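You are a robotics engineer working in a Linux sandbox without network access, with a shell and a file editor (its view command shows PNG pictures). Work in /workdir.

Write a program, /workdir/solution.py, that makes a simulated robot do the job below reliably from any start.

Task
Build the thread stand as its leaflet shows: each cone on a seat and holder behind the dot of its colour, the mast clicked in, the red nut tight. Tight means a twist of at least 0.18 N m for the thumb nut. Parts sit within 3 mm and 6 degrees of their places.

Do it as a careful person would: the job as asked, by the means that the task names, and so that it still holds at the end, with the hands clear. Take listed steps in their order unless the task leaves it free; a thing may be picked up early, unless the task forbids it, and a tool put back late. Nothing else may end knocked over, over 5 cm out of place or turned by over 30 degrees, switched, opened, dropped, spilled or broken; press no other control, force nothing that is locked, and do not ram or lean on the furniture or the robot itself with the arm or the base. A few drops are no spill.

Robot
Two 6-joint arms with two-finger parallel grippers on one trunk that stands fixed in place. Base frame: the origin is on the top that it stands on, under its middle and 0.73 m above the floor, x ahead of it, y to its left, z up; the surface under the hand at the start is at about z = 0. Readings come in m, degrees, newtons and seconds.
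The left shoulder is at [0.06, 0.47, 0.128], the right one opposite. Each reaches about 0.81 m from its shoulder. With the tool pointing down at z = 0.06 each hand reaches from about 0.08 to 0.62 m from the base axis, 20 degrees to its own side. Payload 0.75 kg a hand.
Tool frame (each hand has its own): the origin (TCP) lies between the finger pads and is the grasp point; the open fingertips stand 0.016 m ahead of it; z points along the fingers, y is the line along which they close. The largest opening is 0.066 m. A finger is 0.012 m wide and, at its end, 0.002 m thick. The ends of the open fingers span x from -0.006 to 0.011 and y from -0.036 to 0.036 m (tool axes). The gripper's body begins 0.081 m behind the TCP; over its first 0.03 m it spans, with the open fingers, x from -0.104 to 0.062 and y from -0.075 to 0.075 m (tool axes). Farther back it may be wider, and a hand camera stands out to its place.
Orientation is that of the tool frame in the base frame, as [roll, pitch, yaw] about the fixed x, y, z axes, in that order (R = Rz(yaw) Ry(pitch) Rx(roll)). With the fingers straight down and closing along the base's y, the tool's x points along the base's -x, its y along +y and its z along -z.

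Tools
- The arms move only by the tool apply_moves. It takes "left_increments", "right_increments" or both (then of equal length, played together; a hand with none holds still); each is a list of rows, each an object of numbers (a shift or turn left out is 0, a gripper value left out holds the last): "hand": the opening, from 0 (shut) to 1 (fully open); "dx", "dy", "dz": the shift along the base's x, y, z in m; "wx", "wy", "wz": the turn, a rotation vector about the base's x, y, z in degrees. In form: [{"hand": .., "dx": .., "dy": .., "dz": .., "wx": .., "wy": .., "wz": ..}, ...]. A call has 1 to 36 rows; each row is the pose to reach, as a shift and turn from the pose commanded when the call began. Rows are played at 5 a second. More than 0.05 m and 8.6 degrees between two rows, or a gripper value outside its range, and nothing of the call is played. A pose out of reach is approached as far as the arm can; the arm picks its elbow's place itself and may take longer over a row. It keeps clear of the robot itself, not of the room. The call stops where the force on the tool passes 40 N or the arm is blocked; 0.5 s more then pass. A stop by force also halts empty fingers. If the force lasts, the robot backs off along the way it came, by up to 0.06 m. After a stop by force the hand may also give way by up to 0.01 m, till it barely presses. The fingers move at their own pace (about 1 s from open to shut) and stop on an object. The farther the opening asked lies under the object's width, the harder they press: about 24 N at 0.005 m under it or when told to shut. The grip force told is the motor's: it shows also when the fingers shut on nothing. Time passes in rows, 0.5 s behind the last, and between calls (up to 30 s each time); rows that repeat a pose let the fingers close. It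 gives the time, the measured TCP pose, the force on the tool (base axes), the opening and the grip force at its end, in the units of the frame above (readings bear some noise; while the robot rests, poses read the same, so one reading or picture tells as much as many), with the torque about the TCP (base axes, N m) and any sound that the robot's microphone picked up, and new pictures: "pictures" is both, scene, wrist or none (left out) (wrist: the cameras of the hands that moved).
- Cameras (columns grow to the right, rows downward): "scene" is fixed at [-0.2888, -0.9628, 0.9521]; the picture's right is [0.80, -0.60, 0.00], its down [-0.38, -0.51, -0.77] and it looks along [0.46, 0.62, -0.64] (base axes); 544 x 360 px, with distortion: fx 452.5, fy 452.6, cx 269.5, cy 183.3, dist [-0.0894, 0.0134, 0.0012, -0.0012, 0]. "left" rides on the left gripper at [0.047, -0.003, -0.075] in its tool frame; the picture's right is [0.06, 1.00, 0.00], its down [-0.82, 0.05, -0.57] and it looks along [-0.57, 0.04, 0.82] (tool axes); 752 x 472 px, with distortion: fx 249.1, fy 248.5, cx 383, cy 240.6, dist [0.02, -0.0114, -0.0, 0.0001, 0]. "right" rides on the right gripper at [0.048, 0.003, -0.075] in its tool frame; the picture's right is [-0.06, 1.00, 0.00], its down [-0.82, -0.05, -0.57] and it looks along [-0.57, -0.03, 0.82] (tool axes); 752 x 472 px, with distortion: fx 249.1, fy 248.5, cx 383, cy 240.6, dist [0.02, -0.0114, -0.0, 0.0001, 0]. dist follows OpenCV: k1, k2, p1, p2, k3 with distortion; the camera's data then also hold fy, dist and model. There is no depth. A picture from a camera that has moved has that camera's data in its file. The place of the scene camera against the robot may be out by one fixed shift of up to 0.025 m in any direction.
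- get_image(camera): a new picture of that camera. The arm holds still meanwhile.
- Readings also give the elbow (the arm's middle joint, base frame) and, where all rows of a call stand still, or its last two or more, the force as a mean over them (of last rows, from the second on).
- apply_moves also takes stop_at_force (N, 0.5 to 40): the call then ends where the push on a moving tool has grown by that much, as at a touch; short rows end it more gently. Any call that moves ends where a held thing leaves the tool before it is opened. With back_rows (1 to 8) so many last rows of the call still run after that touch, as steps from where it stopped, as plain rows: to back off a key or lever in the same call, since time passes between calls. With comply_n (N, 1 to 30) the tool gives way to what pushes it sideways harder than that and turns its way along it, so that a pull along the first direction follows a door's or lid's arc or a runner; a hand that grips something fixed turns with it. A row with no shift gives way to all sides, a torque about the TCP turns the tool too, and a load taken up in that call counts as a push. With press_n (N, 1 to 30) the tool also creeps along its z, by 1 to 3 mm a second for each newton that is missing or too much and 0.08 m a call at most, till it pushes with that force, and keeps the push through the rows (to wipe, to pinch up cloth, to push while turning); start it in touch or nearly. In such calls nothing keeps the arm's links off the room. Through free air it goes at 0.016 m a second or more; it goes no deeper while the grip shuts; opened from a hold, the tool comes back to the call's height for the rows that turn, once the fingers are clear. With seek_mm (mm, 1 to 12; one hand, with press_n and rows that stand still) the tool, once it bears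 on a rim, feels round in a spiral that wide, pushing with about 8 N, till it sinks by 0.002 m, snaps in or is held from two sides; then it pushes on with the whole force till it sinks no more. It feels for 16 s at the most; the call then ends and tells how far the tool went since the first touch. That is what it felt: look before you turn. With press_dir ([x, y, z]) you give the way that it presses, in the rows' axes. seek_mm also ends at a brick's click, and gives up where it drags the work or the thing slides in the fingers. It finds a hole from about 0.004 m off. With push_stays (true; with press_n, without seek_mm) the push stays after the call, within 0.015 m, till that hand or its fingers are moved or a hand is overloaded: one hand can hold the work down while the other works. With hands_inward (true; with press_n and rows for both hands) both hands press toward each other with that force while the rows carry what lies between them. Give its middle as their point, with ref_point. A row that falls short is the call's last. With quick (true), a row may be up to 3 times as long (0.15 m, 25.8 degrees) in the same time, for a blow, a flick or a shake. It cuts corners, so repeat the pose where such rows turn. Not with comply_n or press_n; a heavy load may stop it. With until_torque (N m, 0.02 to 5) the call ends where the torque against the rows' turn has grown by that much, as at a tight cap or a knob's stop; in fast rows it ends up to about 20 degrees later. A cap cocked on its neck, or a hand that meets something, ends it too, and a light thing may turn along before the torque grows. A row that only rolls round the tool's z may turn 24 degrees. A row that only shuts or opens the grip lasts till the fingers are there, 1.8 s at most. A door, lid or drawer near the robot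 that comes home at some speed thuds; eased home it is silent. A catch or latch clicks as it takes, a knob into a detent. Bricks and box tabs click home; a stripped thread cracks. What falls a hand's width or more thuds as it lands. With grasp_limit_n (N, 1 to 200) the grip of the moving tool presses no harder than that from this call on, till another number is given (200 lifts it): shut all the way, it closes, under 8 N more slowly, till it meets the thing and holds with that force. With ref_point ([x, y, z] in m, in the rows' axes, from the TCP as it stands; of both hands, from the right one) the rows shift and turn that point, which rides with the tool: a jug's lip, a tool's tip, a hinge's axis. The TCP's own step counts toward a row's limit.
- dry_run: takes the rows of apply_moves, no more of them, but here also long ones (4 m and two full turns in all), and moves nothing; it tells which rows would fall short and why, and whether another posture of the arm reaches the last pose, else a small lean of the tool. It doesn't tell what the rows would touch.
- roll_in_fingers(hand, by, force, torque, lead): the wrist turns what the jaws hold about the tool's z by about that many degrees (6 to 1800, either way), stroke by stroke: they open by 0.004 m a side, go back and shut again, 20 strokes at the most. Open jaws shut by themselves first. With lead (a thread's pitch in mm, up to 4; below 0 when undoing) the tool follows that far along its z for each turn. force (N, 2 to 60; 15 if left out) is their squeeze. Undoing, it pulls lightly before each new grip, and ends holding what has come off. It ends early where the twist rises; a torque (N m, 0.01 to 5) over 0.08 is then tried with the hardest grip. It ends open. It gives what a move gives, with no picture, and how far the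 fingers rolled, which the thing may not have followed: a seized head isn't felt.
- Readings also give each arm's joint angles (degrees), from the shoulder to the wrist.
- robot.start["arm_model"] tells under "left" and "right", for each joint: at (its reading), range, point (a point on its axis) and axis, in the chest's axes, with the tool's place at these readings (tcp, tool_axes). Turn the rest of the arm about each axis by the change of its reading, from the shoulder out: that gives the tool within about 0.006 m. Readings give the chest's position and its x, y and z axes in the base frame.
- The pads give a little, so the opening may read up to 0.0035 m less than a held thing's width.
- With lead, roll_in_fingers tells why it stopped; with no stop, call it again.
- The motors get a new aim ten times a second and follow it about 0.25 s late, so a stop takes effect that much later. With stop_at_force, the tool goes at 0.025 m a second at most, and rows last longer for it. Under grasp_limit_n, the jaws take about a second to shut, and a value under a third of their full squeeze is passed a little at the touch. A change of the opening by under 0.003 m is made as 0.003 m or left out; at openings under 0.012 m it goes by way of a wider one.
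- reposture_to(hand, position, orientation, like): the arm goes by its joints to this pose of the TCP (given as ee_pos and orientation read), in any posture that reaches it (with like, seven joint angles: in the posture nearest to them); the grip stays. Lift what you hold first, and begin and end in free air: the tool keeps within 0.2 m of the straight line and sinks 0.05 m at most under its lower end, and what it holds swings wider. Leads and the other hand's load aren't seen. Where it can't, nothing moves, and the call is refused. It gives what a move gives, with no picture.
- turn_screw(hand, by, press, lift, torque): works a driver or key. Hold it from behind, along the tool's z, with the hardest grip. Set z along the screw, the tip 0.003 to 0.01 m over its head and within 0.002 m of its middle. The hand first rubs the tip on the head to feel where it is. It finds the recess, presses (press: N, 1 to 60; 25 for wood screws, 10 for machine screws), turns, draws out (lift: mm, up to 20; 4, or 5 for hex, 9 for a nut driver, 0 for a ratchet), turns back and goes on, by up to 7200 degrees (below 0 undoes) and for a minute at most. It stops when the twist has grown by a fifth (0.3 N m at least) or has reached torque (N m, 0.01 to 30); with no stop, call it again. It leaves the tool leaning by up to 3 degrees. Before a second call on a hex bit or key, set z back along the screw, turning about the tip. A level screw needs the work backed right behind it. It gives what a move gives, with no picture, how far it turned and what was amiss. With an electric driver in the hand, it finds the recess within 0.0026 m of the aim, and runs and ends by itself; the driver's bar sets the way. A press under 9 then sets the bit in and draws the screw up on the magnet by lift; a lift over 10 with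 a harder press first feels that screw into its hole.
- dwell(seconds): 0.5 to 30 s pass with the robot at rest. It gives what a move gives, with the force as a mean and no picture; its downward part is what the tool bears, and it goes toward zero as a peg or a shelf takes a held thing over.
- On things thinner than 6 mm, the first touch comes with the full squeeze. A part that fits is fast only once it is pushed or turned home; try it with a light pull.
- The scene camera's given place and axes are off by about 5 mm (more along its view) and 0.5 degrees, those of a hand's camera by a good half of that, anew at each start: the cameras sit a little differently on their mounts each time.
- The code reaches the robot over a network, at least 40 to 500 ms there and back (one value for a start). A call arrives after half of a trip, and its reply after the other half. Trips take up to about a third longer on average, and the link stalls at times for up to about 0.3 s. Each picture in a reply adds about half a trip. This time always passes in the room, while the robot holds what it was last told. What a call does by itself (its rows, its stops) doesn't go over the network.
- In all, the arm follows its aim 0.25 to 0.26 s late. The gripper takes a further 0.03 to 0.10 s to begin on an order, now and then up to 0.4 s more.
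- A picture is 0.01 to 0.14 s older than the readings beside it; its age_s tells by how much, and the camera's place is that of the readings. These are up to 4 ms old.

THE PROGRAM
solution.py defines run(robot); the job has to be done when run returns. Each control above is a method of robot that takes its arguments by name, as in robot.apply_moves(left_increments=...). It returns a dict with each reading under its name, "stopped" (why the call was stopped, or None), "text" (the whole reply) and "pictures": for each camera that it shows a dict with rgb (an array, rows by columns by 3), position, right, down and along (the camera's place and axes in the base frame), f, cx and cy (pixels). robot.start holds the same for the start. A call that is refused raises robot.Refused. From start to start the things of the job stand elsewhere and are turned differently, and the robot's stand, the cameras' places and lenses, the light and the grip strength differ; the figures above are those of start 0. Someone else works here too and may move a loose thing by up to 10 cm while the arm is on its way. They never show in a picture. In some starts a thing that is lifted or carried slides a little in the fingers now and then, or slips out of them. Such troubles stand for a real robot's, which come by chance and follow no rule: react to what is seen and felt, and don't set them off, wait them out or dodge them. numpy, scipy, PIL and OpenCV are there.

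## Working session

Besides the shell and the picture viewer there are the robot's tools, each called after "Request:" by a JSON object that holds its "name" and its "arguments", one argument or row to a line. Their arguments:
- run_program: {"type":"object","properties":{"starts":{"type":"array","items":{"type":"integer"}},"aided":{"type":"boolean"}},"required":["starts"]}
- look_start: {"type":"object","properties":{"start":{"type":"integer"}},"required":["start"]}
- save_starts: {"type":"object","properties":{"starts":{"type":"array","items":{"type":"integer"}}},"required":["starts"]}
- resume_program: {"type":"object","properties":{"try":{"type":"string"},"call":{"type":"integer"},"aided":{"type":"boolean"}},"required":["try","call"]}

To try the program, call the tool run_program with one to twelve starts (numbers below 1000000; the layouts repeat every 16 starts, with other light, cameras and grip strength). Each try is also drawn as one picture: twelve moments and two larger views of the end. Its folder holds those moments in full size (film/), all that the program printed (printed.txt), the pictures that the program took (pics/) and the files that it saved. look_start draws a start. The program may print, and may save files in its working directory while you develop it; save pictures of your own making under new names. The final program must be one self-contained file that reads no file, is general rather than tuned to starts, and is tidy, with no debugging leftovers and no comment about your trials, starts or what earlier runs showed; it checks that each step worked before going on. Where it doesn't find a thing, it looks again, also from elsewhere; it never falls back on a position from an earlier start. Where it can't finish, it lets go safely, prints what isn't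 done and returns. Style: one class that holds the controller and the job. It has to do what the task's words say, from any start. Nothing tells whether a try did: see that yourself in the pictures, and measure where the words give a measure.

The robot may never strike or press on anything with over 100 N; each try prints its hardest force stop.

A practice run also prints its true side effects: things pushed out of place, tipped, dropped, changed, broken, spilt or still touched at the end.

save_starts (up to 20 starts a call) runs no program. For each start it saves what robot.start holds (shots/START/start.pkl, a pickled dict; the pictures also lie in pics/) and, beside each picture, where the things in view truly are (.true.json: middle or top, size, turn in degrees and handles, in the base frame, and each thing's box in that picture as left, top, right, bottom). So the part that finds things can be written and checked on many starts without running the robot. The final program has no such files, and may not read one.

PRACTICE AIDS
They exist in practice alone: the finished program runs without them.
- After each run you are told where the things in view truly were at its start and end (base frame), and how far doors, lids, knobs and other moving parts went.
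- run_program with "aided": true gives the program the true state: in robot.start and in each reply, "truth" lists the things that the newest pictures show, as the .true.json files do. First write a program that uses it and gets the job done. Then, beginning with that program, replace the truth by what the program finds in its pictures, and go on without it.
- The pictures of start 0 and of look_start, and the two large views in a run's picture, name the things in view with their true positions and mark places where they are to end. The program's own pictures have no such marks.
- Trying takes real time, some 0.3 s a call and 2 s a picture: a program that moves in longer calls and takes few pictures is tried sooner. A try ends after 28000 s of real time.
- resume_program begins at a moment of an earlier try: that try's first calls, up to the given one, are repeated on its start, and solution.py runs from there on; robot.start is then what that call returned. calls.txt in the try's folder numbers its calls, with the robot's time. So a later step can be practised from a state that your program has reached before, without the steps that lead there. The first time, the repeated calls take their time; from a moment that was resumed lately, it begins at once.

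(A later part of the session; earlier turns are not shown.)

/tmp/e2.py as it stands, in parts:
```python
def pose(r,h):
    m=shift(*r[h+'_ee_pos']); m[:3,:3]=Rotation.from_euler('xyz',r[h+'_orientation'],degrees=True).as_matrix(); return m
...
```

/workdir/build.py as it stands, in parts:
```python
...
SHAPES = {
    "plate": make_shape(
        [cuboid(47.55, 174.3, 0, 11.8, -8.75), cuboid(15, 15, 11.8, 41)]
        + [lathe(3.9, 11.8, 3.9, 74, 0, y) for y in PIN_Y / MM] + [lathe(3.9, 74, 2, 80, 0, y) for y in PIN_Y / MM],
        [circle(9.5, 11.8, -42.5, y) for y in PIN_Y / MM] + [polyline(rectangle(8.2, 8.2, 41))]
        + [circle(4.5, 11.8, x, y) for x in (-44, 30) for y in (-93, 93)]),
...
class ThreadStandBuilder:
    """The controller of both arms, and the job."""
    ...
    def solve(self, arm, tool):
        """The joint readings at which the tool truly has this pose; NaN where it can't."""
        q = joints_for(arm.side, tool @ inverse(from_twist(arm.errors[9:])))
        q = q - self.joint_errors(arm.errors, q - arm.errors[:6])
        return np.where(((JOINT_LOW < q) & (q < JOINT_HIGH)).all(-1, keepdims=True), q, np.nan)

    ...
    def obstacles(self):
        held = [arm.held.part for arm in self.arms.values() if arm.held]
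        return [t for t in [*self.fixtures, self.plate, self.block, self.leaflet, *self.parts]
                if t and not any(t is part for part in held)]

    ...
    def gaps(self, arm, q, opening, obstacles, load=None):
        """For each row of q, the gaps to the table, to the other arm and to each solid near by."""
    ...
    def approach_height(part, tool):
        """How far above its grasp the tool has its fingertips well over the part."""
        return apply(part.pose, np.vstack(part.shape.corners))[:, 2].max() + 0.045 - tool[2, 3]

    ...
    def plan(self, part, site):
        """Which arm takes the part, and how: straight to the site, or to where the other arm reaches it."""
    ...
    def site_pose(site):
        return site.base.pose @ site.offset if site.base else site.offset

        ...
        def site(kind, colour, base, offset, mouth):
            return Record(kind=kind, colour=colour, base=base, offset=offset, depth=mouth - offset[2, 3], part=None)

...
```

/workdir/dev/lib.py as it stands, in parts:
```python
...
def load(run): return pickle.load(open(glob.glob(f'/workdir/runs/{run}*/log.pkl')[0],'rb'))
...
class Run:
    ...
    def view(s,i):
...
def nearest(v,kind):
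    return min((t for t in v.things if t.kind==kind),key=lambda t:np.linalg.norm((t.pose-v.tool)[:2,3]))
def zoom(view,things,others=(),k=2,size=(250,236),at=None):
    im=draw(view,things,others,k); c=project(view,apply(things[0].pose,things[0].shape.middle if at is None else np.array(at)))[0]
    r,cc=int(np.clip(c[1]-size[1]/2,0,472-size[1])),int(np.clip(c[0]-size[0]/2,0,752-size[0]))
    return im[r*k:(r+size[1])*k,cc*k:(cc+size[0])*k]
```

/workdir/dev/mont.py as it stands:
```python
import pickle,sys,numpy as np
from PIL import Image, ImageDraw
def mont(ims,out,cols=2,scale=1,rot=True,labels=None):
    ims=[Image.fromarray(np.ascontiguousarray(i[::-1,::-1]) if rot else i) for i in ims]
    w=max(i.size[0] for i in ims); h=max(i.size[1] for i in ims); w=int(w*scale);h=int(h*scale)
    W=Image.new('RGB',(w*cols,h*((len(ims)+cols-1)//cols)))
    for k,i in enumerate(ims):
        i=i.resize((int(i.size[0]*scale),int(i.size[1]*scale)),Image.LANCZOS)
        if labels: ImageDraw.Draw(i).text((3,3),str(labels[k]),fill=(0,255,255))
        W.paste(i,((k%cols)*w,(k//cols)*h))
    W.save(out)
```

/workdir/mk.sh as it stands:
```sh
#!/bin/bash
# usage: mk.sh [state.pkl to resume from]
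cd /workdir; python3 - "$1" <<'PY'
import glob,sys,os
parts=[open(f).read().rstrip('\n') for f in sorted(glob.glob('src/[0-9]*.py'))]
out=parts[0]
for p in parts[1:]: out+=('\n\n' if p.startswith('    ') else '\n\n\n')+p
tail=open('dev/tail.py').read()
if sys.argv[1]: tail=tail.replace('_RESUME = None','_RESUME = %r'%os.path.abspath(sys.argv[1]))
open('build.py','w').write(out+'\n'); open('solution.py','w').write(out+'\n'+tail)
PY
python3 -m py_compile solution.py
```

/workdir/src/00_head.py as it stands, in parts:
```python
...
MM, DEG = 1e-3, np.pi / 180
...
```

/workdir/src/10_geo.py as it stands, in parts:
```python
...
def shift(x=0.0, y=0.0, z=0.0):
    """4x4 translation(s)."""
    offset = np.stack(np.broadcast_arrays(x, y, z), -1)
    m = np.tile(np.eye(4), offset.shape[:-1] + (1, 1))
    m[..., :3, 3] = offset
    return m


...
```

```bash
cd /workdir && cat src/70_handle.py; cat dev/tail.py dev/summ.py; cat dev/lib.py
```

```text
    # ------------------------------------------------------------ taking a part

    def locate(self, view, part):
        """Updates the part's pose from the view, also if it has been moved a little; tells whether it shows."""
        fit = self.match(view, part, spread_of(8, 8, 3, 0.6, 0.6, 6), (14, 9, 6, 4, 3, 2))
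        dbg('locate', part.kind, round(fit.quality, 2), difference(fit.pose, part.pose) / [MM, MM, MM, DEG, DEG, DEG])
        if fit.quality < (0.65 if part.colour else 0.45):
            return self.find_again(view, part, 0.14, fit)
        part.pose = fit.pose
        return True

    def pick(self, part, plan):
        """Takes the part, after making sure from close by of where it is."""
        arm, opening = plan.arm, min(part.shape.width + 0.022, FULL_OPENING)
        self.engage(arm)
        tool = part.pose @ plan.grasp
        rise, contact = self.approach_height(part, tool), apply(plan.grasp, PAD)
        if not self.travel(arm, self.solve(arm, shift(z=rise) @ tool), opening):
            raise Setback("no way to the part")
        for height in (rise - 0.024, 2 * MM):
            before = part.pose
            part.lost = not self.locate(self.look(arm), part)
            change = difference(part.pose, before)
            change[3:] *= (0, 0, part.shape.turns > 0 or part.pose[2, 2] < 0.7)
            if part.lost or np.linalg.norm(change[:2]) > 0.012 or abs(change[5]) > 10 * DEG:
                raise Setback("the part is not where it was")
            change[:3] = apply(part.pose, contact) - apply(tool, PAD)
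            tool = moved(tool @ shift(*PAD), change) @ shift(*-PAD)
            self.slide(arm, shift(z=height) @ tool, 0.008)
        self.settle(arm, tool, 1.2 * MM, 1.2 * MM, 2)
        dbg('at grasp', difference(self.tool(arm), tool) / [MM, MM, MM, DEG, DEG, DEG])
        self.set_opening(arm, 0)
        dbg('width', arm.opening * 1000)
        if abs(arm.opening - part.shape.width) > 6 * MM:
            self.set_opening(arm, opening)
            self.slide(arm, shift(z=rise) @ tool)
            raise Setback("the fingers missed the part")
        arm.held = Record(part=part, pose=inverse(self.tool(arm)) @ part.pose)
        self.slide(arm, shift(z=0.045 if part.kind == "mast" else 0.02) @ self.tool(arm), 0.008)
        self.check_hold(self.look(arm))

    def check_hold(self, view):
        """Finds how the held part sits between the fingers."""
        arm, held = view.arm, view.arm.held
        held.part.pose = view.tool @ held.pose
        if arm.opening < held.part.shape.width - 7 * MM:
            arm.held, held.part.lost = None, True
            raise Setback("the part slipped out")
        pads = view.tool @ shift(*PAD)
        fit = fit_outline(view, [held.part], spread_of(0.8, 1, 0.8, 0.5, 0.7, 0.7), pads, (), (5, 4, 3, 2))
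        if fit.support < 0.6:
            wide = fit_outline(view, [held.part], spread_of(3, 1.5, 3, 1, 3, 1.5), pads, (), (14, 9, 6, 4, 3, 2))
            dbg('wide', round(fit.support, 2), round(wide.support, 2))
            fit = wide if wide.support > fit.support + 0.1 else fit
        dbg('in hand', round(fit.support, 2), fit.count, to_twist(inverse(view.tool) @ fit.pose @ inverse(held.pose)) / [MM, MM, MM, DEG, DEG, DEG])
        if fit.support > 0.4:
            held.pose = inverse(view.tool) @ fit.pose

    # ------------------------------------------------------------ putting it in place

    def seen_site(self, view, site):
        """The site's pose as this view shows it."""
        seen = self.sight_plate(view) if site.base is self.plate else None
        if site.base is self.plate: dbg('plate', None if seen is None else (seen @ site.offset - self.site_pose(site))[:3, 3] * 1000)
        return self.site_pose(site) if seen is None else seen @ site.offset

    def sight_mast(self, view):
        """Updates the pose of the standing mast and of what sits on it."""
        top = [site.part for site in self.sites[12:] if site.part]
        others = [t for t in self.obstacles() if not any(t is p for p in top)] + self.in_hand(view)
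        fit = fit_outline(view, top, spread_of(3, 3, 1.5, 0.25, 0.25, 1), top[0].pose @ shift(z=0.19), others, (10, 7, 5, 3, 2))
        dbg('mast', round(fit.support, 2), fit.count, difference(fit.pose @ shift(z=0.2), top[0].pose @ shift(z=0.2)) / [MM, MM, MM, DEG, DEG, DEG])
        if fit.support > 0.45:
            change = shift(*difference(fit.pose @ shift(z=0.19), top[0].pose @ shift(z=0.19))[:3])
            for part in top:
                part.pose = change @ part.pose

    def peek(self, arm, hover):
        """Looks at the mast's top from beside the hover pose, where the held part doesn't hide it."""
        across = (0.025, -0.025) if arm.held.part.kind == "bar" else (0, 0.02, -0.02)
        for offset in itertools.product((-0.028, -0.015), across):
            q = self.solve(arm, shift(*hover[:2, :2] @ offset) @ hover)
            if np.isfinite(q[0]) and self.travel(arm, q):
                return self.sight_mast(self.look(arm))

    def align(self, arm, site):
        """Brings the held part just over the site's mouth; gives the pose that it is to have there."""
        part, above = arm.held.part, shift(z=site.depth + HOVER)
        cost, home = self.best_delivery(arm, part, arm.held.pose, site)
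        if np.isfinite(cost) and site.base and site.base.kind == "mast":
            self.peek(arm, above @ home)
            home = shift(*(self.site_pose(site) - home @ arm.held.pose)[:3, 3]) @ home
        if not (np.isfinite(cost) and self.travel(arm, self.solve(arm, above @ home))):
            self.check_hold(self.look(arm))
            raise Setback("no way to the site")
        for _ in range(4):
            view = self.look(arm)
            self.check_hold(view)
            pose, held = self.seen_site(view, site), view.tool @ arm.held.pose
            step = 2 * np.pi / (part.shape.turns or 3600)
            pose = pose @ turn(2, step * np.round(yaw_of(inverse(pose) @ held) / step))
            error = difference(above @ pose, held)
            dbg('align', error / [MM, MM, MM, DEG, DEG, DEG])
            if np.linalg.norm(error[:2]) < 2.5 * MM and abs(error[2]) < 4 * MM and np.linalg.norm(error[3:]) < 2 * DEG:
                break
            self.slide(arm, above @ self.delivering(pose, arm.held.pose), 0.008)
        return pose

    def lower(self, arm, home, depth):
        """Lowers the held part through the site's mouth; tells whether it went all the way."""
        self.settle(arm, shift(z=depth + 3 * MM) @ home, 0.6 * MM, 2 * MM, 3)
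        dbg('mouth', difference(self.tool(arm), shift(z=depth + 3 * MM) @ home) / [MM, MM, MM, DEG, DEG, DEG])
        for height in (depth - 0.011, 0) if depth > 0.014 else (0,):
            r = self.slide(arm, shift(z=height) @ home, 0.003 if height or depth < 0.04 else 0.007, touching=True)
            error = difference(self.tool(arm), shift(z=height) @ home)
            dbg('lowered', error / [MM, MM, MM, DEG, DEG, DEG], r[arm.side + '_contact_force'])
            if error[2] > 4.5 * MM:
                return False
        return True

    def click(self, arm):
        """Pushes the mast home till it snaps in."""
        for force in (12, 20, 28):
            reply = self.command(arm, [arm.command] * 8, press_n=force, press_dir=[0, 0, -1])
            dbg('press', force, apply(self.tool(arm), arm.held.pose[:3, 3]) * 1000, reply['text'].split('heard')[1:])
            if "snap" in reply["text"] or "click" in reply["text"]:
                return True
        return False

    def turning(self, arm, stud, step):
        """The joint path that turns the tool about the stud in such steps, as far as it can go."""
        angles = step * np.arange(46)
        yaw = yaw_of(inverse(stud) @ self.tool(arm) @ arm.held.pose)
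        nuts = stud @ shift(z=angles.clip(max=0) * PITCH / (2 * np.pi)) @ turn(2, yaw + angles)
        path = self.solve(arm, nuts @ inverse(arm.held.pose))[1:]
        path = path[:np.argmin(np.r_[np.abs(np.diff(path, axis=0, prepend=[arm.q])).max(1) < 25 * DEG, False])]
        others = [t for t in self.obstacles() if t.kind not in ("mast", "bar", "collar")]
        return path[:np.argmin(np.r_[self.gaps(arm, path, 0.045, others).min(1) > 0.008, False])]

    def twist(self, arm, reply):
        """The torque against clockwise turning, as the wrist's last joint bears it."""
        return -np.dot(reply[arm.side + "_moment"], forward(arm.side, arm.q)[:3, 2])

    def tighten(self, arm, stud):
        """Screws the held nut down from this pose, stroke by stroke; tells whether it got tight."""
        drag, turned = [], 0.0
        for _ in range(40):
            nut = stud @ shift(z=-min(turned * PITCH / (2 * np.pi), THREAD_LENGTH) - MM)
            path = self.turning(arm, nut, -7 * DEG)[:-2]
            if len(path):
                reply = self.play(arm, path, touching=True, until_torque=0.15)
                dbg('turn', len(path), apply(self.tool(arm), arm.held.pose[:3, 3]) * 1000, round(arm.q[5] / DEG), reply[arm.side + '_contact_force'], round(self.twist(arm, reply), 2), reply[arm.side + '_width'])
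                if reply["stopped"]:
                    twists = [0]
                    for q in self.turning(arm, nut, -3 * DEG)[:9]:
                        twists.append(self.twist(arm, self.play(arm, [q, q], touching=True)) - np.median(drag or [0.07]))
                        dbg('tight', round(twists[-1], 2), round(arm.q[5] / DEG))
                        if min(twists[-2:]) > TIGHT:
                            return True
                else:
                    drag.append(self.twist(arm, reply))
                    turned += 7 * DEG * len(path)
            if turned * PITCH / (2 * np.pi) > 2.2 * THREAD_LENGTH:
                break
            self.set_opening(arm, SHAPES["nut"].width + 0.012)
            arm.held.pose[:2, 3] = 0 if arm.held.pose[2, 2] < -0.999 else arm.held.pose[:2, 3]
            path = self.turning(arm, nut, 7 * DEG)
            if len(path):
                self.play(arm, path)
                self.settle(arm, self.tool(arm, path[-1]), 0.8 * MM, 2 * MM, 2)
            self.set_opening(arm, 0)
            if arm.opening < SHAPES["nut"].width - 5 * MM:
                break
        return False

    def release(self, arm, pose):
        """Lets go of the held part, which now has this pose, and draws the fingers clear of it."""
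        part, arm.held = arm.held.part, None
        part.pose = pose
        self.set_opening(arm, min(part.shape.width + 0.011, FULL_OPENING))
        tool = self.tool(arm)
        self.slide(arm, shift(z=self.approach_height(part, tool) - 0.01) @ tool, 0.01)

    def deliver(self, arm, site):
        """Puts the held part on the site and lets go; tells whether it then sits there."""
        part = arm.held.part
        start = shift(z=THREAD_LENGTH if site.kind == "nut" else 2 * MM * (site.kind == "mast"))
        for _ in range(6):
            pose = self.align(arm, site)
            home = self.delivering(start @ pose, arm.held.pose)
            if self.lower(arm, home, site.depth - start[2, 3]):
                break
            self.slide(arm, shift(z=site.depth + HOVER) @ self.delivering(pose, arm.held.pose))
        else:
            raise Setback("the part does not go in")
        if site.kind == "mast":
            self.click(arm)
        if site.kind == "nut":
            dbg('TIGHT', self.tighten(arm, start @ pose))
        self.release(arm, self.site_pose(site))
        view = self.look(arm)
        part.pose = pose = self.seen_site(view, site)
        fit = self.match(view, part, spread_of(3, 3, 5, 1.5, 1.5, 2), (8, 5, 3, 2))
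        dbg('placed', round(fit.quality, 2), difference(fit.pose, pose) / [MM, MM, MM, DEG, DEG, DEG])
        part.pose = self.site_pose(site)
        if site.base:
            part.placed, site.part = True, part
            if site.kind == "mast":
                self.sight_mast(view)
            elif site.base is self.plate:
                self.calibrate()

    def install(self, site):
        """Takes a fitting part to the site, or a step nearer to it."""
        loose = [p for p in self.parts if not p.placed and p.kind == site.kind and site.colour in (None, p.colour)]
        part = max(loose, key=lambda p: (p.lost, p.pose[1, 3]))
        if part.lost:
            self.search(part)
        plan = self.plan(part, site)
        dbg('PLAN', part.kind, part.pose[:2, 3] * 1000, plan.arm.side, round(plan.lean / DEG), round(plan.cost, 2), plan.site.kind)
        self.pick(part, plan)
        self.deliver(plan.arm, plan.site)

    def lay_out_sites(self):
        """The places of the parts, in the leaflet's order."""
        def site(kind, colour, base, offset, mouth):
            return Record(kind=kind, colour=colour, base=base, offset=offset, depth=mouth - offset[2, 3], part=None)

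        for kind, height in (("seat", 0), ("holder", 11 * MM), ("cone", 11 * MM)):
            self.sites += [site(kind, colour if kind == "cone" else None, self.plate, shift(0, y, PLATE_TOP + height), PIN_TOP)
                           for y, colour in zip(PIN_Y, self.dot_colours)]
        mast, = (part for part in self.parts if part.kind == "mast")
        self.sites += [site("mast", None, self.plate, shift(z=PLATE_TOP + 0.4 * MM), SOCKET_TOP),
                       site("bar", None, mast, shift(z=164.5 * MM) @ turn(2, np.pi / 2), 201 * MM),
                       site("collar", None, mast, shift(z=176.5 * MM), 201 * MM),
                       site("nut", None, mast, shift(z=186.5 * MM), 201 * MM)]

    def build(self):
        self.survey()
        self.lay_out_sites()
        for site in self.sites:
            for _ in range(6):
                if site.part is None:
                    try:
                        self.install(site)
                    except Setback as setback:
                        dbg('SETBACK', setback)
                        if any(a.held for a in self.arms.values()): raise
            if site.part is None:
                raise Unfinished(site.kind)
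        for arm in self.arms.values():
            self.park(arm)


def run(robot):
    ThreadStandBuilder(robot).build()


# ======== dev only
import pickle, time, traceback, os
class _Log:
    def __init__(s, robot):
        s.r = robot; s.start = robot.start; s.Refused = robot.Refused; s.calls = [("start", {}, s.slim(robot.start))]
    def slim(s, r):
        r = dict(r); r['pictures'] = {k: dict(p, rgb=cv2.imencode('.png', p['rgb'], [cv2.IMWRITE_PNG_COMPRESSION, 1])[1]) for k, p in (r.get('pictures') or {}).items() if k != 'scene'}; return r
    def __getattr__(s, name):
        def f(**kw):
            r = getattr(s.r, name)(**kw); s.calls.append((name, kw, s.slim(r)))
            if r.get('stopped'): dbg('STOP', name, r['stopped'])
            return r
        return f
_L = None
def dbg(*a):
    with np.printoptions(precision=2, suppress=True, linewidth=200), open('dbg.txt', 'a') as f:
        print('[%d %.0fs]' % (len(_L.calls) - 1, _L.calls[-1][2].get('time_s', 0)), *a, file=f)
def run(robot):
    global _L
    _L = _Log(robot); t = time.time()
    try:
        b = ThreadStandBuilder.__new__(ThreadStandBuilder)
        if _RESUME:
            b.__dict__.update(pickle.load(open(_RESUME, 'rb'))); b.robot = _L; b.survey = lambda: None
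            for x in b.obstacles(): x.kind = x.kind.replace('next kit', 'other kits'); x.shape = SHAPES[x.kind]; x.lost = getattr(x, 'lost', False)
            if not b.block: b.split_mast()
            done = [s.part for s in b.sites]; b.sites = []; b.lay_out_sites(); b.lay_out_sites = lambda: None
            for s, p in zip(b.sites, done): s.part = p
        else: b.__init__(_L)
        b.build()
    except Exception: print('EXC'); dbg(traceback.format_exc()[-600:])
    pickle.dump(_L.calls, open('log.pkl', 'wb')); pickle.dump(_LOOKS, open('looks.pkl', 'wb')); print('real %.0f cpu %.0f' % (time.time() - t, time.process_time()))
def _wrap(name, after):
    f = getattr(ThreadStandBuilder, name, None)
    if f is None: return
    def g(self, *a, **k):
        t = time.process_time(); r = f(self, *a, **k); after(self, r, time.process_time() - t, *a, **k); return r
    setattr(ThreadStandBuilder, name, g)
_RESUME = None
_wrap('survey', lambda s, r, t: dbg('survey %.1fs' % t, s.plate.pose[:2, 3] * 1000, (inverse(s.plate.pose) @ s.leaflet.pose)[:2, 3] * 1000, *[np.r_[a.errors[:9] / DEG] for a in s.arms.values()]))
_wrap('route', lambda s, r, t, *a: dbg('route %.2fs' % t, None if r is None else len(r)) if r is None or t > 2 else 0)
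_inst = ThreadStandBuilder.install
def _install(s, site):
    pickle.dump({k: v for k, v in s.__dict__.items() if k != 'robot' and not callable(v)}, open('state_%d.pkl' % (len(_L.calls) - 1), 'wb')); return _inst(s, site)
ThreadStandBuilder.install = _install
_LOOKS = {}
def _rec(s, v, t, arm):
    _LOOKS[len(_L.calls) - 1] = dict(side=arm.side, mount=arm.mount, errors=arm.errors, lens=(arm.focal, arm.centre), held=arm.held and (arm.held.part.kind, arm.held.pose, arm.held.part.colour),
        things=[(t.kind, t.pose, t.colour, t.placed) for t in s.obstacles()])
_wrap('look', _rec)
"one-screen summary of runs"
import sys,glob,re,numpy as np
for d in sorted(sum((glob.glob(f'/workdir/runs/{a}*') for a in sys.argv[1:]),[]),key=lambda d:(d.split('/')[-1][:3],int(d.split('start')[1]))):
    L=open(d+'/dbg.txt').read().split('\n'); out=[]
    nums=lambda l:np.array([float(x) for x in l.split('[')[2].split(']')[0].split()])
    for l in L:
        w=l.split()
        if len(w)<3 or not l.startswith('['): continue
        k=w[2]; at=w[0][1:]
        if k=='PLAN': cur=w[3]; out.append(f"{w[3][:2]}{'L' if 'left' in l else ''}{w[-3] if w[-3]!='0' else ''}{'>t' if w[-1]=='table' else ''}")
        elif k in('STOP',): out.append(f"<{at} {l.split('hand): ')[-1][:42] if 'hand)' in l else l[14:70]}>")
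        elif k=='SETBACK': out.append(f"<{at} SB {' '.join(w[3:])}>")
        elif k=='again': out.append(f"<{at} again {' '.join(w[3:])}>")
        elif k=='lowered' and nums(l)[2]>3.5: out.append(f"<{at} blocked {nums(l)[2]:.0f}>")
        elif k=='in' and (np.abs(nums(l)[:3]).max()>2.5 or np.abs(nums(l)[3:]).max()>3 or float(w[4])<.5): out.append(f"<{at} hand {w[4]} {nums(l).round().astype(int)}>")
        elif k=='placed' and (float(w[3])<.55 or np.abs(nums(l)[:3]).max()>2.5): out.append(f"<{at} placed {w[3]} {nums(l).round().astype(int)}>")
        elif k=='at' and np.abs(nums(l)[:3]).max()>2.2: out.append(f"<{at} grasp {nums(l)[:3].round().astype(int)}>")
        elif k=='plate' and w[3]=='None': out.append('<noplate>')
        elif k=='press' and w[3]!='12': out.append(f'<press {w[3]}>')
        elif k=='TIGHT': out.append('TIGHT '+w[3])
        elif k=='route' and w[-1]=='None': out.append(f'<{at} noroute>')
        elif k=='Traceback': out.append('EXC '+[x for x in L if x][-1])
    print(d.split('/')[-1],' '.join(out),'\n')
"""offline helpers: load the build, logs"""
import sys,pickle,glob,time,os
sys.path[:0]=['/workdir','/workdir/dev']
import build as B
from build import *
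from mont import mont
np.set_printoptions(precision=2,suppress=True,linewidth=190)
B.dbg=lambda *a:None
def fat(r): return dict(r,pictures={k:dict(p,rgb=cv2.imdecode(p['rgb'],1)) for k,p in r['pictures'].items()})
def load(run): return pickle.load(open(glob.glob(f'/workdir/runs/{run}*/log.pkl')[0],'rb'))
class One:
    "a robot that answers with a given reply"
    def __init__(s,start): s.start=start; s.reply=start
    def apply_moves(s,**k): return s.reply
def draw(view,things,others=(),k=1,col=(0,0,255)):
    im=cv2.resize(view.image.clip(0,255).astype(np.uint8),None,fx=k,fy=k,interpolation=cv2.INTER_CUBIC)
    for t in things:
        _,px,n,_=visible_outline(view,t.shape,t.pose,[o for o in [*things,*others] if o is not t])
        if len(px)==0: continue
        off,s=nearest_edges(view,px,n,2)
        for a,o,g in zip(px,off,s): cv2.circle(im,tuple(((a+.5)*k-.5).round().astype(int)),1 if k>1 else 0,col if abs(o)<.9 and g>3 else (255,0,255),-1)
    return im
class Replay:
    "answers with the logged replies, in order"
    Refused=type('Refused',(Exception,),{})
    def __init__(s,calls): s.calls=calls; s.start=fat(calls[0][2]); s.i=0
    def __getattr__(s,name):
        def f(**kw):
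            s.i+=1
            if s.i>=len(s.calls): raise StopIteration
            return fat(s.calls[s.i][2])
        return f
KIND={'cone seat':'seat','cone holder':'holder','overlock thread cone':'cone','square mast':'mast','thread guide bar':'bar','brass collar':'collar','thumb nut':'nut'}
def truth_of(calls):
    T={}
    for n,k,r in calls:
        for t in r.get('truth') or []:
            if t['name'] in KIND and not any(u['name']==t['name'] and np.linalg.norm(np.subtract(u['centre'],t['centre']))<.01 for u in T.values()): T[len(T)]=t
    return list(T.values())
def views_of(calls,upto=999):
    "all pictures of a log as views, calibrated on the plate"
    rb=One(fat(calls[0][2])); b=ThreadStandBuilder(rb); V=[]
    for i,(n,k,r) in enumerate(calls[1:upto],1):
        for h in r['pictures']:
            rb.reply=fat(r); V.append(b.look(b.arms[h])); V[-1].i=i
    for v in V:
        d=find_dots(b.place_view(v))
        if d:
            if b.plate is None: b.plate=thing('plate',d[0])
            if b.sight_plate(v,d[0]) is not None: b.calibrate()
    return b,[b.place_view(v) for v in V]
def crop(view,things,others=(),k=4,size=(94,118),at=None):
    im=draw(view,things,others,k); c=project(view,apply(things[0].pose,things[0].shape.middle if at is None else np.array(at)))[0]
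    r,cc=int(np.clip(c[1]-size[1]/2,0,472-size[1])),int(np.clip(c[0]-size[0]/2,0,752-size[0]))
    return im[r*k:(r+size[1])*k,cc*k:(cc+size[0])*k]
def tune(build,params,obs,steps=(1,.4),spread=(9,9,.6,.3,.3,9)):
    "coordinate descent on shape parameters; obs: (view,pose)"
    def score(p):
        sh=build(p); tot=0
        for k,(v,pose) in enumerate(obs):
            f=fit_outline(v,[Record(shape=sh,pose=pose)],spread_of(*spread),None,(),(3,2))
            _,px,n,_=visible_outline(v,sh,f.pose,())
            if len(px)<10: continue
            off,s=nearest_edges(v,px,n,2); tot+=np.mean((s/10).clip(0,1)*np.exp(-.5*(off/.6)**2))
        return tot/len(obs)
    best=score(params)
    for st in steps:
        for k in params:
            for sg in (1,-1):
                while True:
                    p=dict(params); p[k]=round(p[k]+sg*st,2); sc=score(p)
                    if sc<=best: break
                    best,params=sc,p
        print(round(best,3),params)
    return params
class Run:
    "a logged run: view(i) gives the view of call i with the world as the program then had it"
    def __init__(s,run):
        s.dir=glob.glob(f'/workdir/runs/{run}*')[0]; s.calls=load(run); s.looks=pickle.load(open(s.dir+'/looks.pkl','rb'))
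        st=s.calls[0][2]
        if len(st['pictures'])<2: st=dict(st,pictures={**load('011_start3')[0][2]['pictures'],**st['pictures']})
        s.rb=One(fat(st)); s.b=ThreadStandBuilder(s.rb)
    def view(s,i):
        L=s.looks[i]; b=s.b; arm=b.arms[L['side']]; arm.mount,arm.errors=L['mount'],L['errors']; arm.finger_views=[0]*9
        s.rb.reply=fat(s.calls[i][2]); T=[]
        if 'lens' in L: arm.focal,arm.centre=L['lens'][:2]; K=np.array([[arm.focal[0],0,arm.centre[0]],[0,arm.focal[1],arm.centre[1]],[0,0,1]]); arm.straighten=cv2.initUndistortRectifyMap(K,np.array(s.rb.reply['pictures'][L['side']]['dist'],float),None,K,(752,472),cv2.CV_32FC2)[0]
        for k,p,c,pl in L['things']: T.append(thing(k.replace('next kit','other kits'),p,c)); T[-1].placed=pl
        one=lambda k:next((t for t in T if t.kind==k),None)
        b.plate,b.leaflet,b.block=one('plate'),one('leaflet'),one('block'); b.parts=[t for t in T if t.colour or t.kind=='mast']; b.fixtures=[t for t in T if not t.colour and t.kind not in('plate','leaflet','block','mast')]
        for a in b.arms.values(): a.held=None
        v=b.look(arm); v.i=i
        if L['held']: arm.held=Record(part=thing(L['held'][0],v.tool@L['held'][1],L['held'][2]),pose=L['held'][1])
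        v.held=arm.held; v.things=T
        return v
def nearest(v,kind):
    return min((t for t in v.things if t.kind==kind),key=lambda t:np.linalg.norm((t.pose-v.tool)[:2,3]))
def zoom(view,things,others=(),k=2,size=(250,236),at=None):
    im=draw(view,things,others,k); c=project(view,apply(things[0].pose,things[0].shape.middle if at is None else np.array(at)))[0]
    r,cc=int(np.clip(c[1]-size[1]/2,0,472-size[1])),int(np.clip(c[0]-size[0]/2,0,752-size[0]))
    return im[r*k:(r+size[1])*k,cc*k:(cc+size[0])*k]
```

View /workdir/start0/pics/000_scene.png

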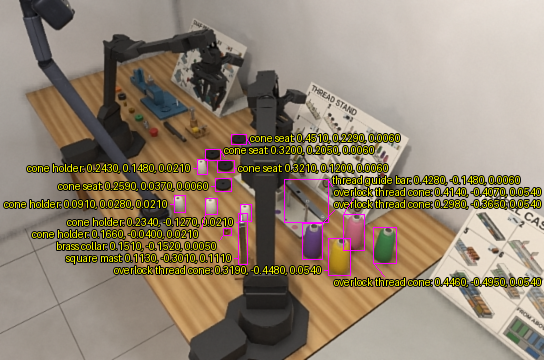

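```bash
cd /workdir && python3 dev/summ.py 018 && for s in 1 2 4; do echo == $s; tail -n 14 runs/018_start$s/dbg.txt | cut -c1-200; ls runs/018_start$s | grep state; done
```

```text
018_start0 seL10 seL20 <71 blocked 4> se30 <82 grasp [ 0 -1 -2]> se10 <97 again 0.01 [ 3.36 -2.08 0.92]> <97 SB the part is not where it was> <100 again 0.84 [-90.88 22.97 0.46]> se10 hoL10 ho-12 <147 grasp [-1  0 -3]> ho ho co10 <213 blocked 4> co co co ma <286 grasp [ 0  1 -3]> <289 hand 0.8 [-3  1  5  0  0 -2]> <301 blocked 10> <308 blocked 11> <315 blocked 11> <329 blocked 10> <334 blocked 10> <343 blocked 10> <344 SB the part does not go in> 

018_start1 seL10 seL20 se40 <67 noroute> <67 SB no way to the part> se40 <67 noroute> <67 SB no way to the part> se40 <67 noroute> <67 SB no way to the part> se40 <67 noroute> <67 SB no way to the part> se40 <67 noroute> <67 SB no way to the part> se40 <67 noroute> <67 SB no way to the part> EXC <run_path>.Unfinished: seat 

018_start2 seL10 <45 blocked 6> seL30 <60 again 0.13 [-84.62 -50.9 0.1 ]> <60 SB the part is not where it was> <62 again 0.84 [-86.09 -39.21 1.75]> seL30 se30 <98 blocked 4> <99 blocked 4> se30 <102 noroute> <102 SB no way to the part> se30 <102 noroute> <102 SB no way to the part> se30 <102 noroute> <102 SB no way to the part> se30 <102 noroute> <102 SB no way to the part> se30 <102 noroute> <102 SB no way to the part> se30 <102 noroute> <102 SB no way to the part> EXC <run_path>.Unfinished: seat 

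018_start4 seL seL20 <49 again 0.97 [ 88.83 -40.7 0.5 ]> <49 SB the part is not where it was> seL30 <49 noroute> <49 SB no way to the part> seL30 <49 noroute> <49 SB no way to the part> seL30 <49 noroute> <49 SB no way to the part> seL30 <49 noroute> <49 SB no way to the part> seL30 <49 noroute> <49 SB no way to the part> EXC <run_path>.Unfinished: seat 

== 1
[67 135s] PLAN seat [298.81 185.96] right 40 11.99 seat
[67 135s] route 0.79s None
[67 135s] SETBACK no way to the part
[67 135s] PLAN seat [298.81 185.96] right 40 11.99 seat
[67 135s] route 0.70s None
[67 135s] SETBACK no way to the part
[67 135s] Traceback (most recent call last):
  File "solution.py", line 1423, in run
    b.build()
    ~~~~~~~^^
  File "solution.py", line 1385, in build
    raise Unfinished(site.kind)
<run_path>.Unfinished: seat

state_28.pkl
state_45.pkl
state_66.pkl
state_67.pkl
== 2
[102 209s] PLAN seat [429.15 100.32] right 30 9.63 seat
[102 209s] route 1.98s None
[102 209s] SETBACK no way to the part
[102 209s] PLAN seat [429.15 100.32] right 30 9.63 seat
[102 209s] route 1.56s None
[102 209s] SETBACK no way to the part
[102 209s] Traceback (most recent call last):
  File "solution.py", line 1423, in run
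    b.build()
    ~~~~~~~^^
  File "solution.py", line 1385, in build
    raise Unfinished(site.kind)
<run_path>.Unfinished: seat

state_102.pkl
state_28.pkl
state_58.pkl
state_60.pkl
state_83.pkl
== 4
[49 104s] PLAN seat [669.93 166.03] left 30 6.56 seat
[49 104s] route 0.61s None
[49 104s] SETBACK no way to the part
[49 104s] PLAN seat [669.93 166.03] left 30 6.56 seat
[49 104s] route 1.18s None
[49 104s] SETBACK no way to the part
[49 104s] Traceback (most recent call last):
  File "solution.py", line 1423, in run
    b.build()
    ~~~~~~~^^
  File "solution.py", line 1385, in build
    raise Unfinished(site.kind)
<run_path>.Unfinished: seat

state_28.pkl
state_47.pkl
state_49.pkl
```

```bash
cd /workdir && ./mk.sh && cat >> dev/lib.py <<'EOF'
class _U(pickle.Unpickler):
    def find_class(s,m,n):
        return getattr(B,n) if m in('<run_path>','solution','__main__') else super().find_class(m,n)
def state(path):
    b=ThreadStandBuilder.__new__(ThreadStandBuilder); b.__dict__.update(_U(open('/workdir/runs/'+path,'rb')).load())
    for x in b.obstacles(): x.shape=SHAPES[x.kind]
    return b
EOF
cat > dev/t1.py <<'EOF'
from lib import *
for p in ('018_start1/state_67.pkl','018_start2/state_102.pkl','018_start4/state_49.pkl'):
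    b=state(p); site=next(s for s in b.sites if s.part is None)
    loose=[p for p in b.parts if not p.placed and p.kind==site.kind]; part=max(loose,key=lambda p:(p.lost,p.pose[1,3]))
    t=time.time(); plan=b.plan(part,site); arm=plan.arm; tool=part.pose@plan.grasp; rise=b.approach_height(part,tool)
    goal=b.solve(arm,shift(z=rise)@tool)
    print(p,'plate',b.plate.pose[:2,3],'site',b.site_pose(site)[:3,3],arm.side,time.time()-t); print(' goal',goal/DEG,'from',arm.q/DEG, 'other',[a.q/DEG for a in b.arms.values() if a is not arm])
    print(' gaps',b.gaps(arm,np.array([arm.q,goal]),.066,b.obstacles())*1000)
    print(' rises',[np.isfinite(b.solve(arm,shift(z=rise+z)@tool)[0]) for z in (.02,.045,.075,.11)])
EOF
cd dev && python3 t1.py
```

```text
018_start1/state_67.pkl plate [ 0.41 -0.08] site [ 0.41 -0.14  0.01] right 0.12273287773132324
 goal [ 63.01 -18.69  21.7   29.75  57.07 -43.73] from [   5.77 -105.54   91.52    1.52  104.41    8.55] other [array([ -41.17, -104.93,   90.67,    1.52,  105.3 ,  -38.18])]
 gaps [[280.9  593.59  25.    25.    25.    25.    25.  ]
 [ 37.94  74.94  24.87  11.43   9.6   10.47  13.01]]
 rises [np.False_, np.False_, np.False_, np.False_]
018_start2/state_102.pkl plate [ 0.42 -0.12] site [ 0.42 -0.26  0.01] right 0.11974334716796875
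 goal [ 58.16 -23.78  28.1   -5.81  59.42   5.62] from [  27.39  -50.17   76.38   27.28   73.15 -108.68] other [array([ -41.86, -104.65,   90.11,   -3.35,  104.84,  -42.45])]
 gaps [[ 38.25 410.46  25.    14.46  25.    25.    18.22  25.    21.86  20.29  25.    15.45  25.    25.  ]
 [ 37.84 180.35  19.46  25.    24.83  25.    25.    18.83  25.    25.    25.    25.    10.74  23.98]]
 rises [np.True_, np.False_, np.False_, np.False_]
018_start4/state_49.pkl plate [ 0.41 -0.08] site [ 0.41 -0.03  0.01] left 0.0368504524230957
 goal [-24.89 -24.16  28.63  -3.56  56.64   7.29] from [-26.23 -42.82  60.32   0.18  53.3    0.05] other [array([   6.17, -105.12,   90.14,    0.42,  103.09,    9.16])]
 gaps [[ 40.14 561.48  25.    25.  ]
 [ 37.33 570.42  17.97  23.96]]
 rises [np.True_, np.False_, np.False_, np.False_]
```

```bash
cd /workdir && cat dev/t2.py; cat layout.py; python3 - <<'EOF'
import json
T=json.load(open('/workdir/shots/0/pics/000_scene.true.json')) 
print(type(T)); 
for t in (T if isinstance(T,list) else T['things'])[:40]: print({k:v for k,v in t.items() if k not in('box',)})
EOF
```

```text
from lib import *
mk=lambda p:make_shape([lathe(p['r0'],p['z0'],p['r1'],p['z1'],rounded=True),lathe(p['r1'],p['z1'],p['r2'],41,rounded=True)],bore(p['h'],41)+[circle(p['r2'],41)])
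P=dict(r0=17.3,z0=1.5,r1=14.6,z1=34,r2=11,h=4.3); SHAPES['holder']=mk(P)
obs={'seat':[],'holder':[]}
for run in ('011_start3','011_start0'):
    R=Run(run); L=open(R.dir+'/dbg.txt').read().split('\n')
    for k,l in enumerate(L):
        w=l.split()
        if len(w)>3 and w[2]=='locate' and w[3] in obs:
            v=R.view(int(w[0][1:])); t=nearest(v,w[3]); p=t.pose.copy(); p[:3,:3]=np.eye(3); p[2,3]=0
            f=fit_outline(v,[Record(shape=t.shape,pose=p)],spread_of(9,9,.3,.1,.1,1),None,(),(12,8,5,3)); obs[w[3]].append((v,f.pose))
        if len(w)>3 and w[2]=='placed' and run=='011_start3':
            v=R.view(int(w[0][1:])); t=max((t for t in v.things if t.colour and np.linalg.norm((t.pose-v.tool)[:2,3])<.035),key=lambda t:t.pose[2,3]+t.shape.height)
            if t.kind=='holder': obs[t.kind].append((v,t.pose))
print({k:len(v) for k,v in obs.items()})
ph=tune(mk,P,obs['holder'],steps=(.6,.3,.1),spread=(5,5,.6,.2,.2,1))
R=Run('011_start3'); ims=[]; sh=mk(ph)
for i,k in ((173,1),(106,0),(112,0)):
    v=R.view(i); t=v.held.part if v.held else sorted((t for t in v.things if t.kind=='holder'),key=lambda t:np.linalg.norm((t.pose-v.tool)[:2,3]))[k]
    t=Record(shape=sh,pose=t.pose); f=fit_outline(v,[t],spread_of(5,5,3,1,1,1),None,(),(8,6,4,3)); print(f.support,difference(f.pose,t.pose)*1000); t.pose=f.pose
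    ims.append(zoom(v,[t],k=3,size=(120,135)))
mont(ims,'/tmp/a.png',cols=3)
import json,sys,glob,pickle
import numpy as np
L={}
for s in range(16):
    seen={}
    for c in ['scene','left','right']:
        d=json.load(open(f'shots/{s}/pics/000_{c}.true.json'))
        for t in d['things']:
            seen[(t['name'],tuple(t['centre']))]=t
    st=pickle.load(open(f'shots/{s}/start.pkl','rb'))
    print('start',s,st['left_ee_pos'],st['right_ee_pos'],st['chest position'],st['arm_model']['left']['point'][0], len(seen))
    by={}
    for k in sorted(seen):
        t=seen[k]; by.setdefault(t['name'],[]).append(t)
        L.setdefault(t['name'],[]).append(t['centre']+t['size'])
    print('   ',' | '.join(n.split()[-1]+':'+' '.join('%d,%d'%(t['centre'][0]*1000,t['centre'][1]*1000)+('@%d'%t['yaw'] if n.split()[-1] in('mast','bar') else '') for t in v) for n,v in by.items()))
for n,v in L.items():
    v=np.array(v); print(n,v.min(0),v.max(0))
<class 'dict'>
{'name': 'cone seat', 'centre': [0.259, 0.037, 0.006], 'size': [0.056, 0.053, 0.011], 'yaw': -109.0, 'tilt': 0, 'foot_top_z': [0.0, 0.011]}
{'name': 'cone holder', 'centre': [0.243, 0.148, 0.021], 'size': [0.035, 0.035, 0.041], 'yaw': -91.0, 'tilt': 0, 'foot_top_z': [0.0, 0.041]}
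{'name': 'overlock thread cone', 'centre': [0.319, -0.448, 0.054], 'size': [0.056, 0.053, 0.108], 'yaw': -89.0, 'tilt': 0, 'foot_top_z': [0.0, 0.108]}
{'name': 'cone seat', 'centre': [0.32, 0.205, 0.006], 'size': [0.056, 0.053, 0.011], 'yaw': -65.0, 'tilt': 0, 'foot_top_z': [0.0, 0.011]}
{'name': 'cone holder', 'centre': [0.091, 0.028, 0.021], 'size': [0.035, 0.035, 0.041], 'yaw': -121.0, 'tilt': 0, 'foot_top_z': [0.0, 0.041]}
{'name': 'overlock thread cone', 'centre': [0.446, -0.495, 0.054], 'size': [0.056, 0.053, 0.108], 'yaw': 131.0, 'tilt': 0, 'foot_top_z': [0.0, 0.108]}
{'name': 'cone seat', 'centre': [0.321, 0.12, 0.006], 'size': [0.056, 0.053, 0.011], 'yaw': -88.0, 'tilt': 0, 'foot_top_z': [0.0, 0.011]}
{'name': 'cone holder', 'centre': [0.234, -0.127, 0.021], 'size': [0.035, 0.035, 0.041], 'yaw': -77.0, 'tilt': 0, 'foot_top_z': [0.0, 0.041]}
{'name': 'overlock thread cone', 'centre': [0.298, -0.365, 0.054], 'size': [0.056, 0.053, 0.108], 'yaw': -76.0, 'tilt': 0, 'foot_top_z': [0.0, 0.108]}
{'name': 'cone seat', 'centre': [0.451, 0.229, 0.006], 'size': [0.056, 0.053, 0.011], 'yaw': -130.0, 'tilt': 0, 'foot_top_z': [0.0, 0.011]}
{'name': 'cone holder', 'centre': [0.166, -0.04, 0.021], 'size': [0.035, 0.035, 0.041], 'yaw': -100.0, 'tilt': 0, 'foot_top_z': [0.0, 0.041]}
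{'name': 'overlock thread cone', 'centre': [0.414, -0.407, 0.054], 'size': [0.056, 0.053, 0.108], 'yaw': -101.0, 'tilt': 0, 'foot_top_z': [0.0, 0.108]}
{'name': 'thread guide bar', 'centre': [0.428, -0.148, 0.006], 'size': [0.296, 0.022, 0.012], 'yaw': 84.0, 'tilt': 0, 'foot_top_z': [0.0, 0.012]}
{'name': 'brass collar', 'centre': [0.151, -0.152, 0.005], 'size': [0.022, 0.021, 0.01], 'yaw': 99.0, 'tilt': 0, 'foot_top_z': [0.0, 0.01]}
{'name': 'square mast', 'centre': [0.113, -0.301, 0.111], 'size': [0.016, 0.016, 0.201], 'yaw': -122.0, 'tilt': 0, 'foot_top_z': [0.01, 0.211]}
{'name': 'thumb nut', 'centre': [0.255, -0.219, 0.008], 'size': [0.032, 0.032, 0.016], 'yaw': -46.0, 'tilt': 0, 'foot_top_z': [0.0, 0.016]}
```

```bash
cd /workdir && grep -n -A42 "PLAN mast" runs/018_start0/dbg.txt | cut -d- -f2- | cut -c1-130 | head -48; cat > dev/t1.py <<'EOF'
from lib import *
R=Run('018_start0'); ims=[]
for i in sorted(R.looks):
    if 280<i<300: print(i,R.looks[i]['held'] is not None)
I=[i for i in sorted(R.looks) if 280<i<300]
for i in I[1:5]:
    v=R.view(i); t=v.held.part if v.held else nearest(v,'mast'); o=[x for x in v.things if x.kind in('block','plate')]
    ims.append(zoom(v,[t]+o,k=3,size=(130,200),at=(0,0,.1)))
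mont(ims,'/tmp/a.png',cols=4)
EOF
cd dev && python3 t1.py
```

```text
303.47] right 0 0.06 mast
[281 478s] locate mast 0.76 [-0.41 -2.26 -0.74 -0.31  0.37 -1.03]
[283 480s] locate mast 0.61 [-0.87 -4.34  1.71 -0.95  0.06  2.5 ]
[286 485s] at grasp [-0.17  0.78 -2.84 -0.81  0.41  0.37]
[287 486s] width 15.4
[289 489s] wide 0.53 0.8
[289 489s] in hand 0.8 111 [-2.98  0.88  4.56 -0.27  0.41 -1.63]
[291 494s] in hand 0.71 112 [ 0.27  0.07  0.25 -0.16  1.16  0.06]
[291 494s] plate [ 0.15 -0.18  0.41]
[291 494s] align [ 1.11  2.34 -1.14  1.21 -0.55  0.1 ]
[293 496s] in hand 0.7 112 [ 0.26  0.08  0.03 -0.17  0.64  0.07]
[293 496s] plate [ 0.1  -0.25  0.55]
[293 496s] align [ 1.17  2.22  2.05  0.68 -0.34 -0.06]
[295 498s] in hand 0.7 112 [ 0.09  0.02 -0.04 -0.03  0.07  0.04]
[295 498s] plate [ 0.13 -0.07  0.51]
[295 498s] align [ 1.22  2.5   1.53  0.6  -0.48  0.01]
[297 500s] in hand 0.62 112 [ 0.16  0.05 -0.03 -0.08  0.05  0.06]
[297 500s] plate [ 0.1  -0.23  0.53]
[297 500s] align [-0.68 -1.06 -1.13 -0.36 -0.07  0.28]
[300 503s] mouth [ 0.38 -0.33 -0.19  0.06 -0.03 -0.07]
[301 504s] lowered [ 1.    0.91 10.38  0.99 -0.92 -0.07] [9.5, 8.2, 21.2]
[304 507s] in hand 0.69 114 [-0.69 -0.32 -0.43 -0.48 -0.36  0.05]
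[304 507s] plate [ 0.27 -0.15  0.04]
[304 507s] align [ 1.67 -1.47 -0.25 -0.44 -0.83 -0.04]
[307 510s] mouth [-0.1   0.87 -0.09  0.18 -0.09  0.22]
[308 512s] lowered [ 0.06  1.   11.13  1.02 -1.07  0.11] [9.7, 8.7, 20.1]
[311 515s] in hand 0.63 112 [ 0.03 -0.08 -0.04 -0.39  0.86  0.02]
[311 515s] plate [ 0.54 -0.06  0.12]
[311 515s] align [ 0.13  2.23 -0.58  0.68 -0.79 -0.04]
[314 518s] mouth [-0.52  0.08 -0.44 -0.14  0.08  0.11]
[315 520s] lowered [-0.89 -0.1  11.04  1.2  -1.09 -0.08] [9.2, 8.5, 12.9]
[318 523s] in hand 0.7 112 [-0.3  -0.31 -0.15 -0.49  1.01 -0.02]
[318 523s] plate [ 0.36 -0.15  0.47]
[318 523s] align [-0.1   2.59 -0.92  0.88 -0.39 -0.08]
[320 524s] in hand 0.64 113 [-0.66  0.18  0.42 -0.27  1.04 -0.02]
[320 524s] plate [ 0.1  -0.28  0.34]
[320 524s] align [ 1.98  2.86  1.51  1.23 -0.57 -0.15]
[322 526s] in hand 0.64 115 [ 0.02  0.08  0.06 -0.04  0.71  0.09]
[322 526s] plate [ 0.23 -0.28  0.68]
[322 526s] align [ 0.31  2.59 -0.01  0.63  0.03  0.2 ]
[324 528s] in hand 0.63 115 [ 0.04  0.05  0.08 -0.08  0.51  0.09]
[324 528s] plate [ 0.01 -0.37  0.81]
[324 528s] align [ 0.38  2.66  0.18  0.76 -0.06  0.29]
281 False
283 False
289 True
291 True
293 True
295 True
297 True
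```

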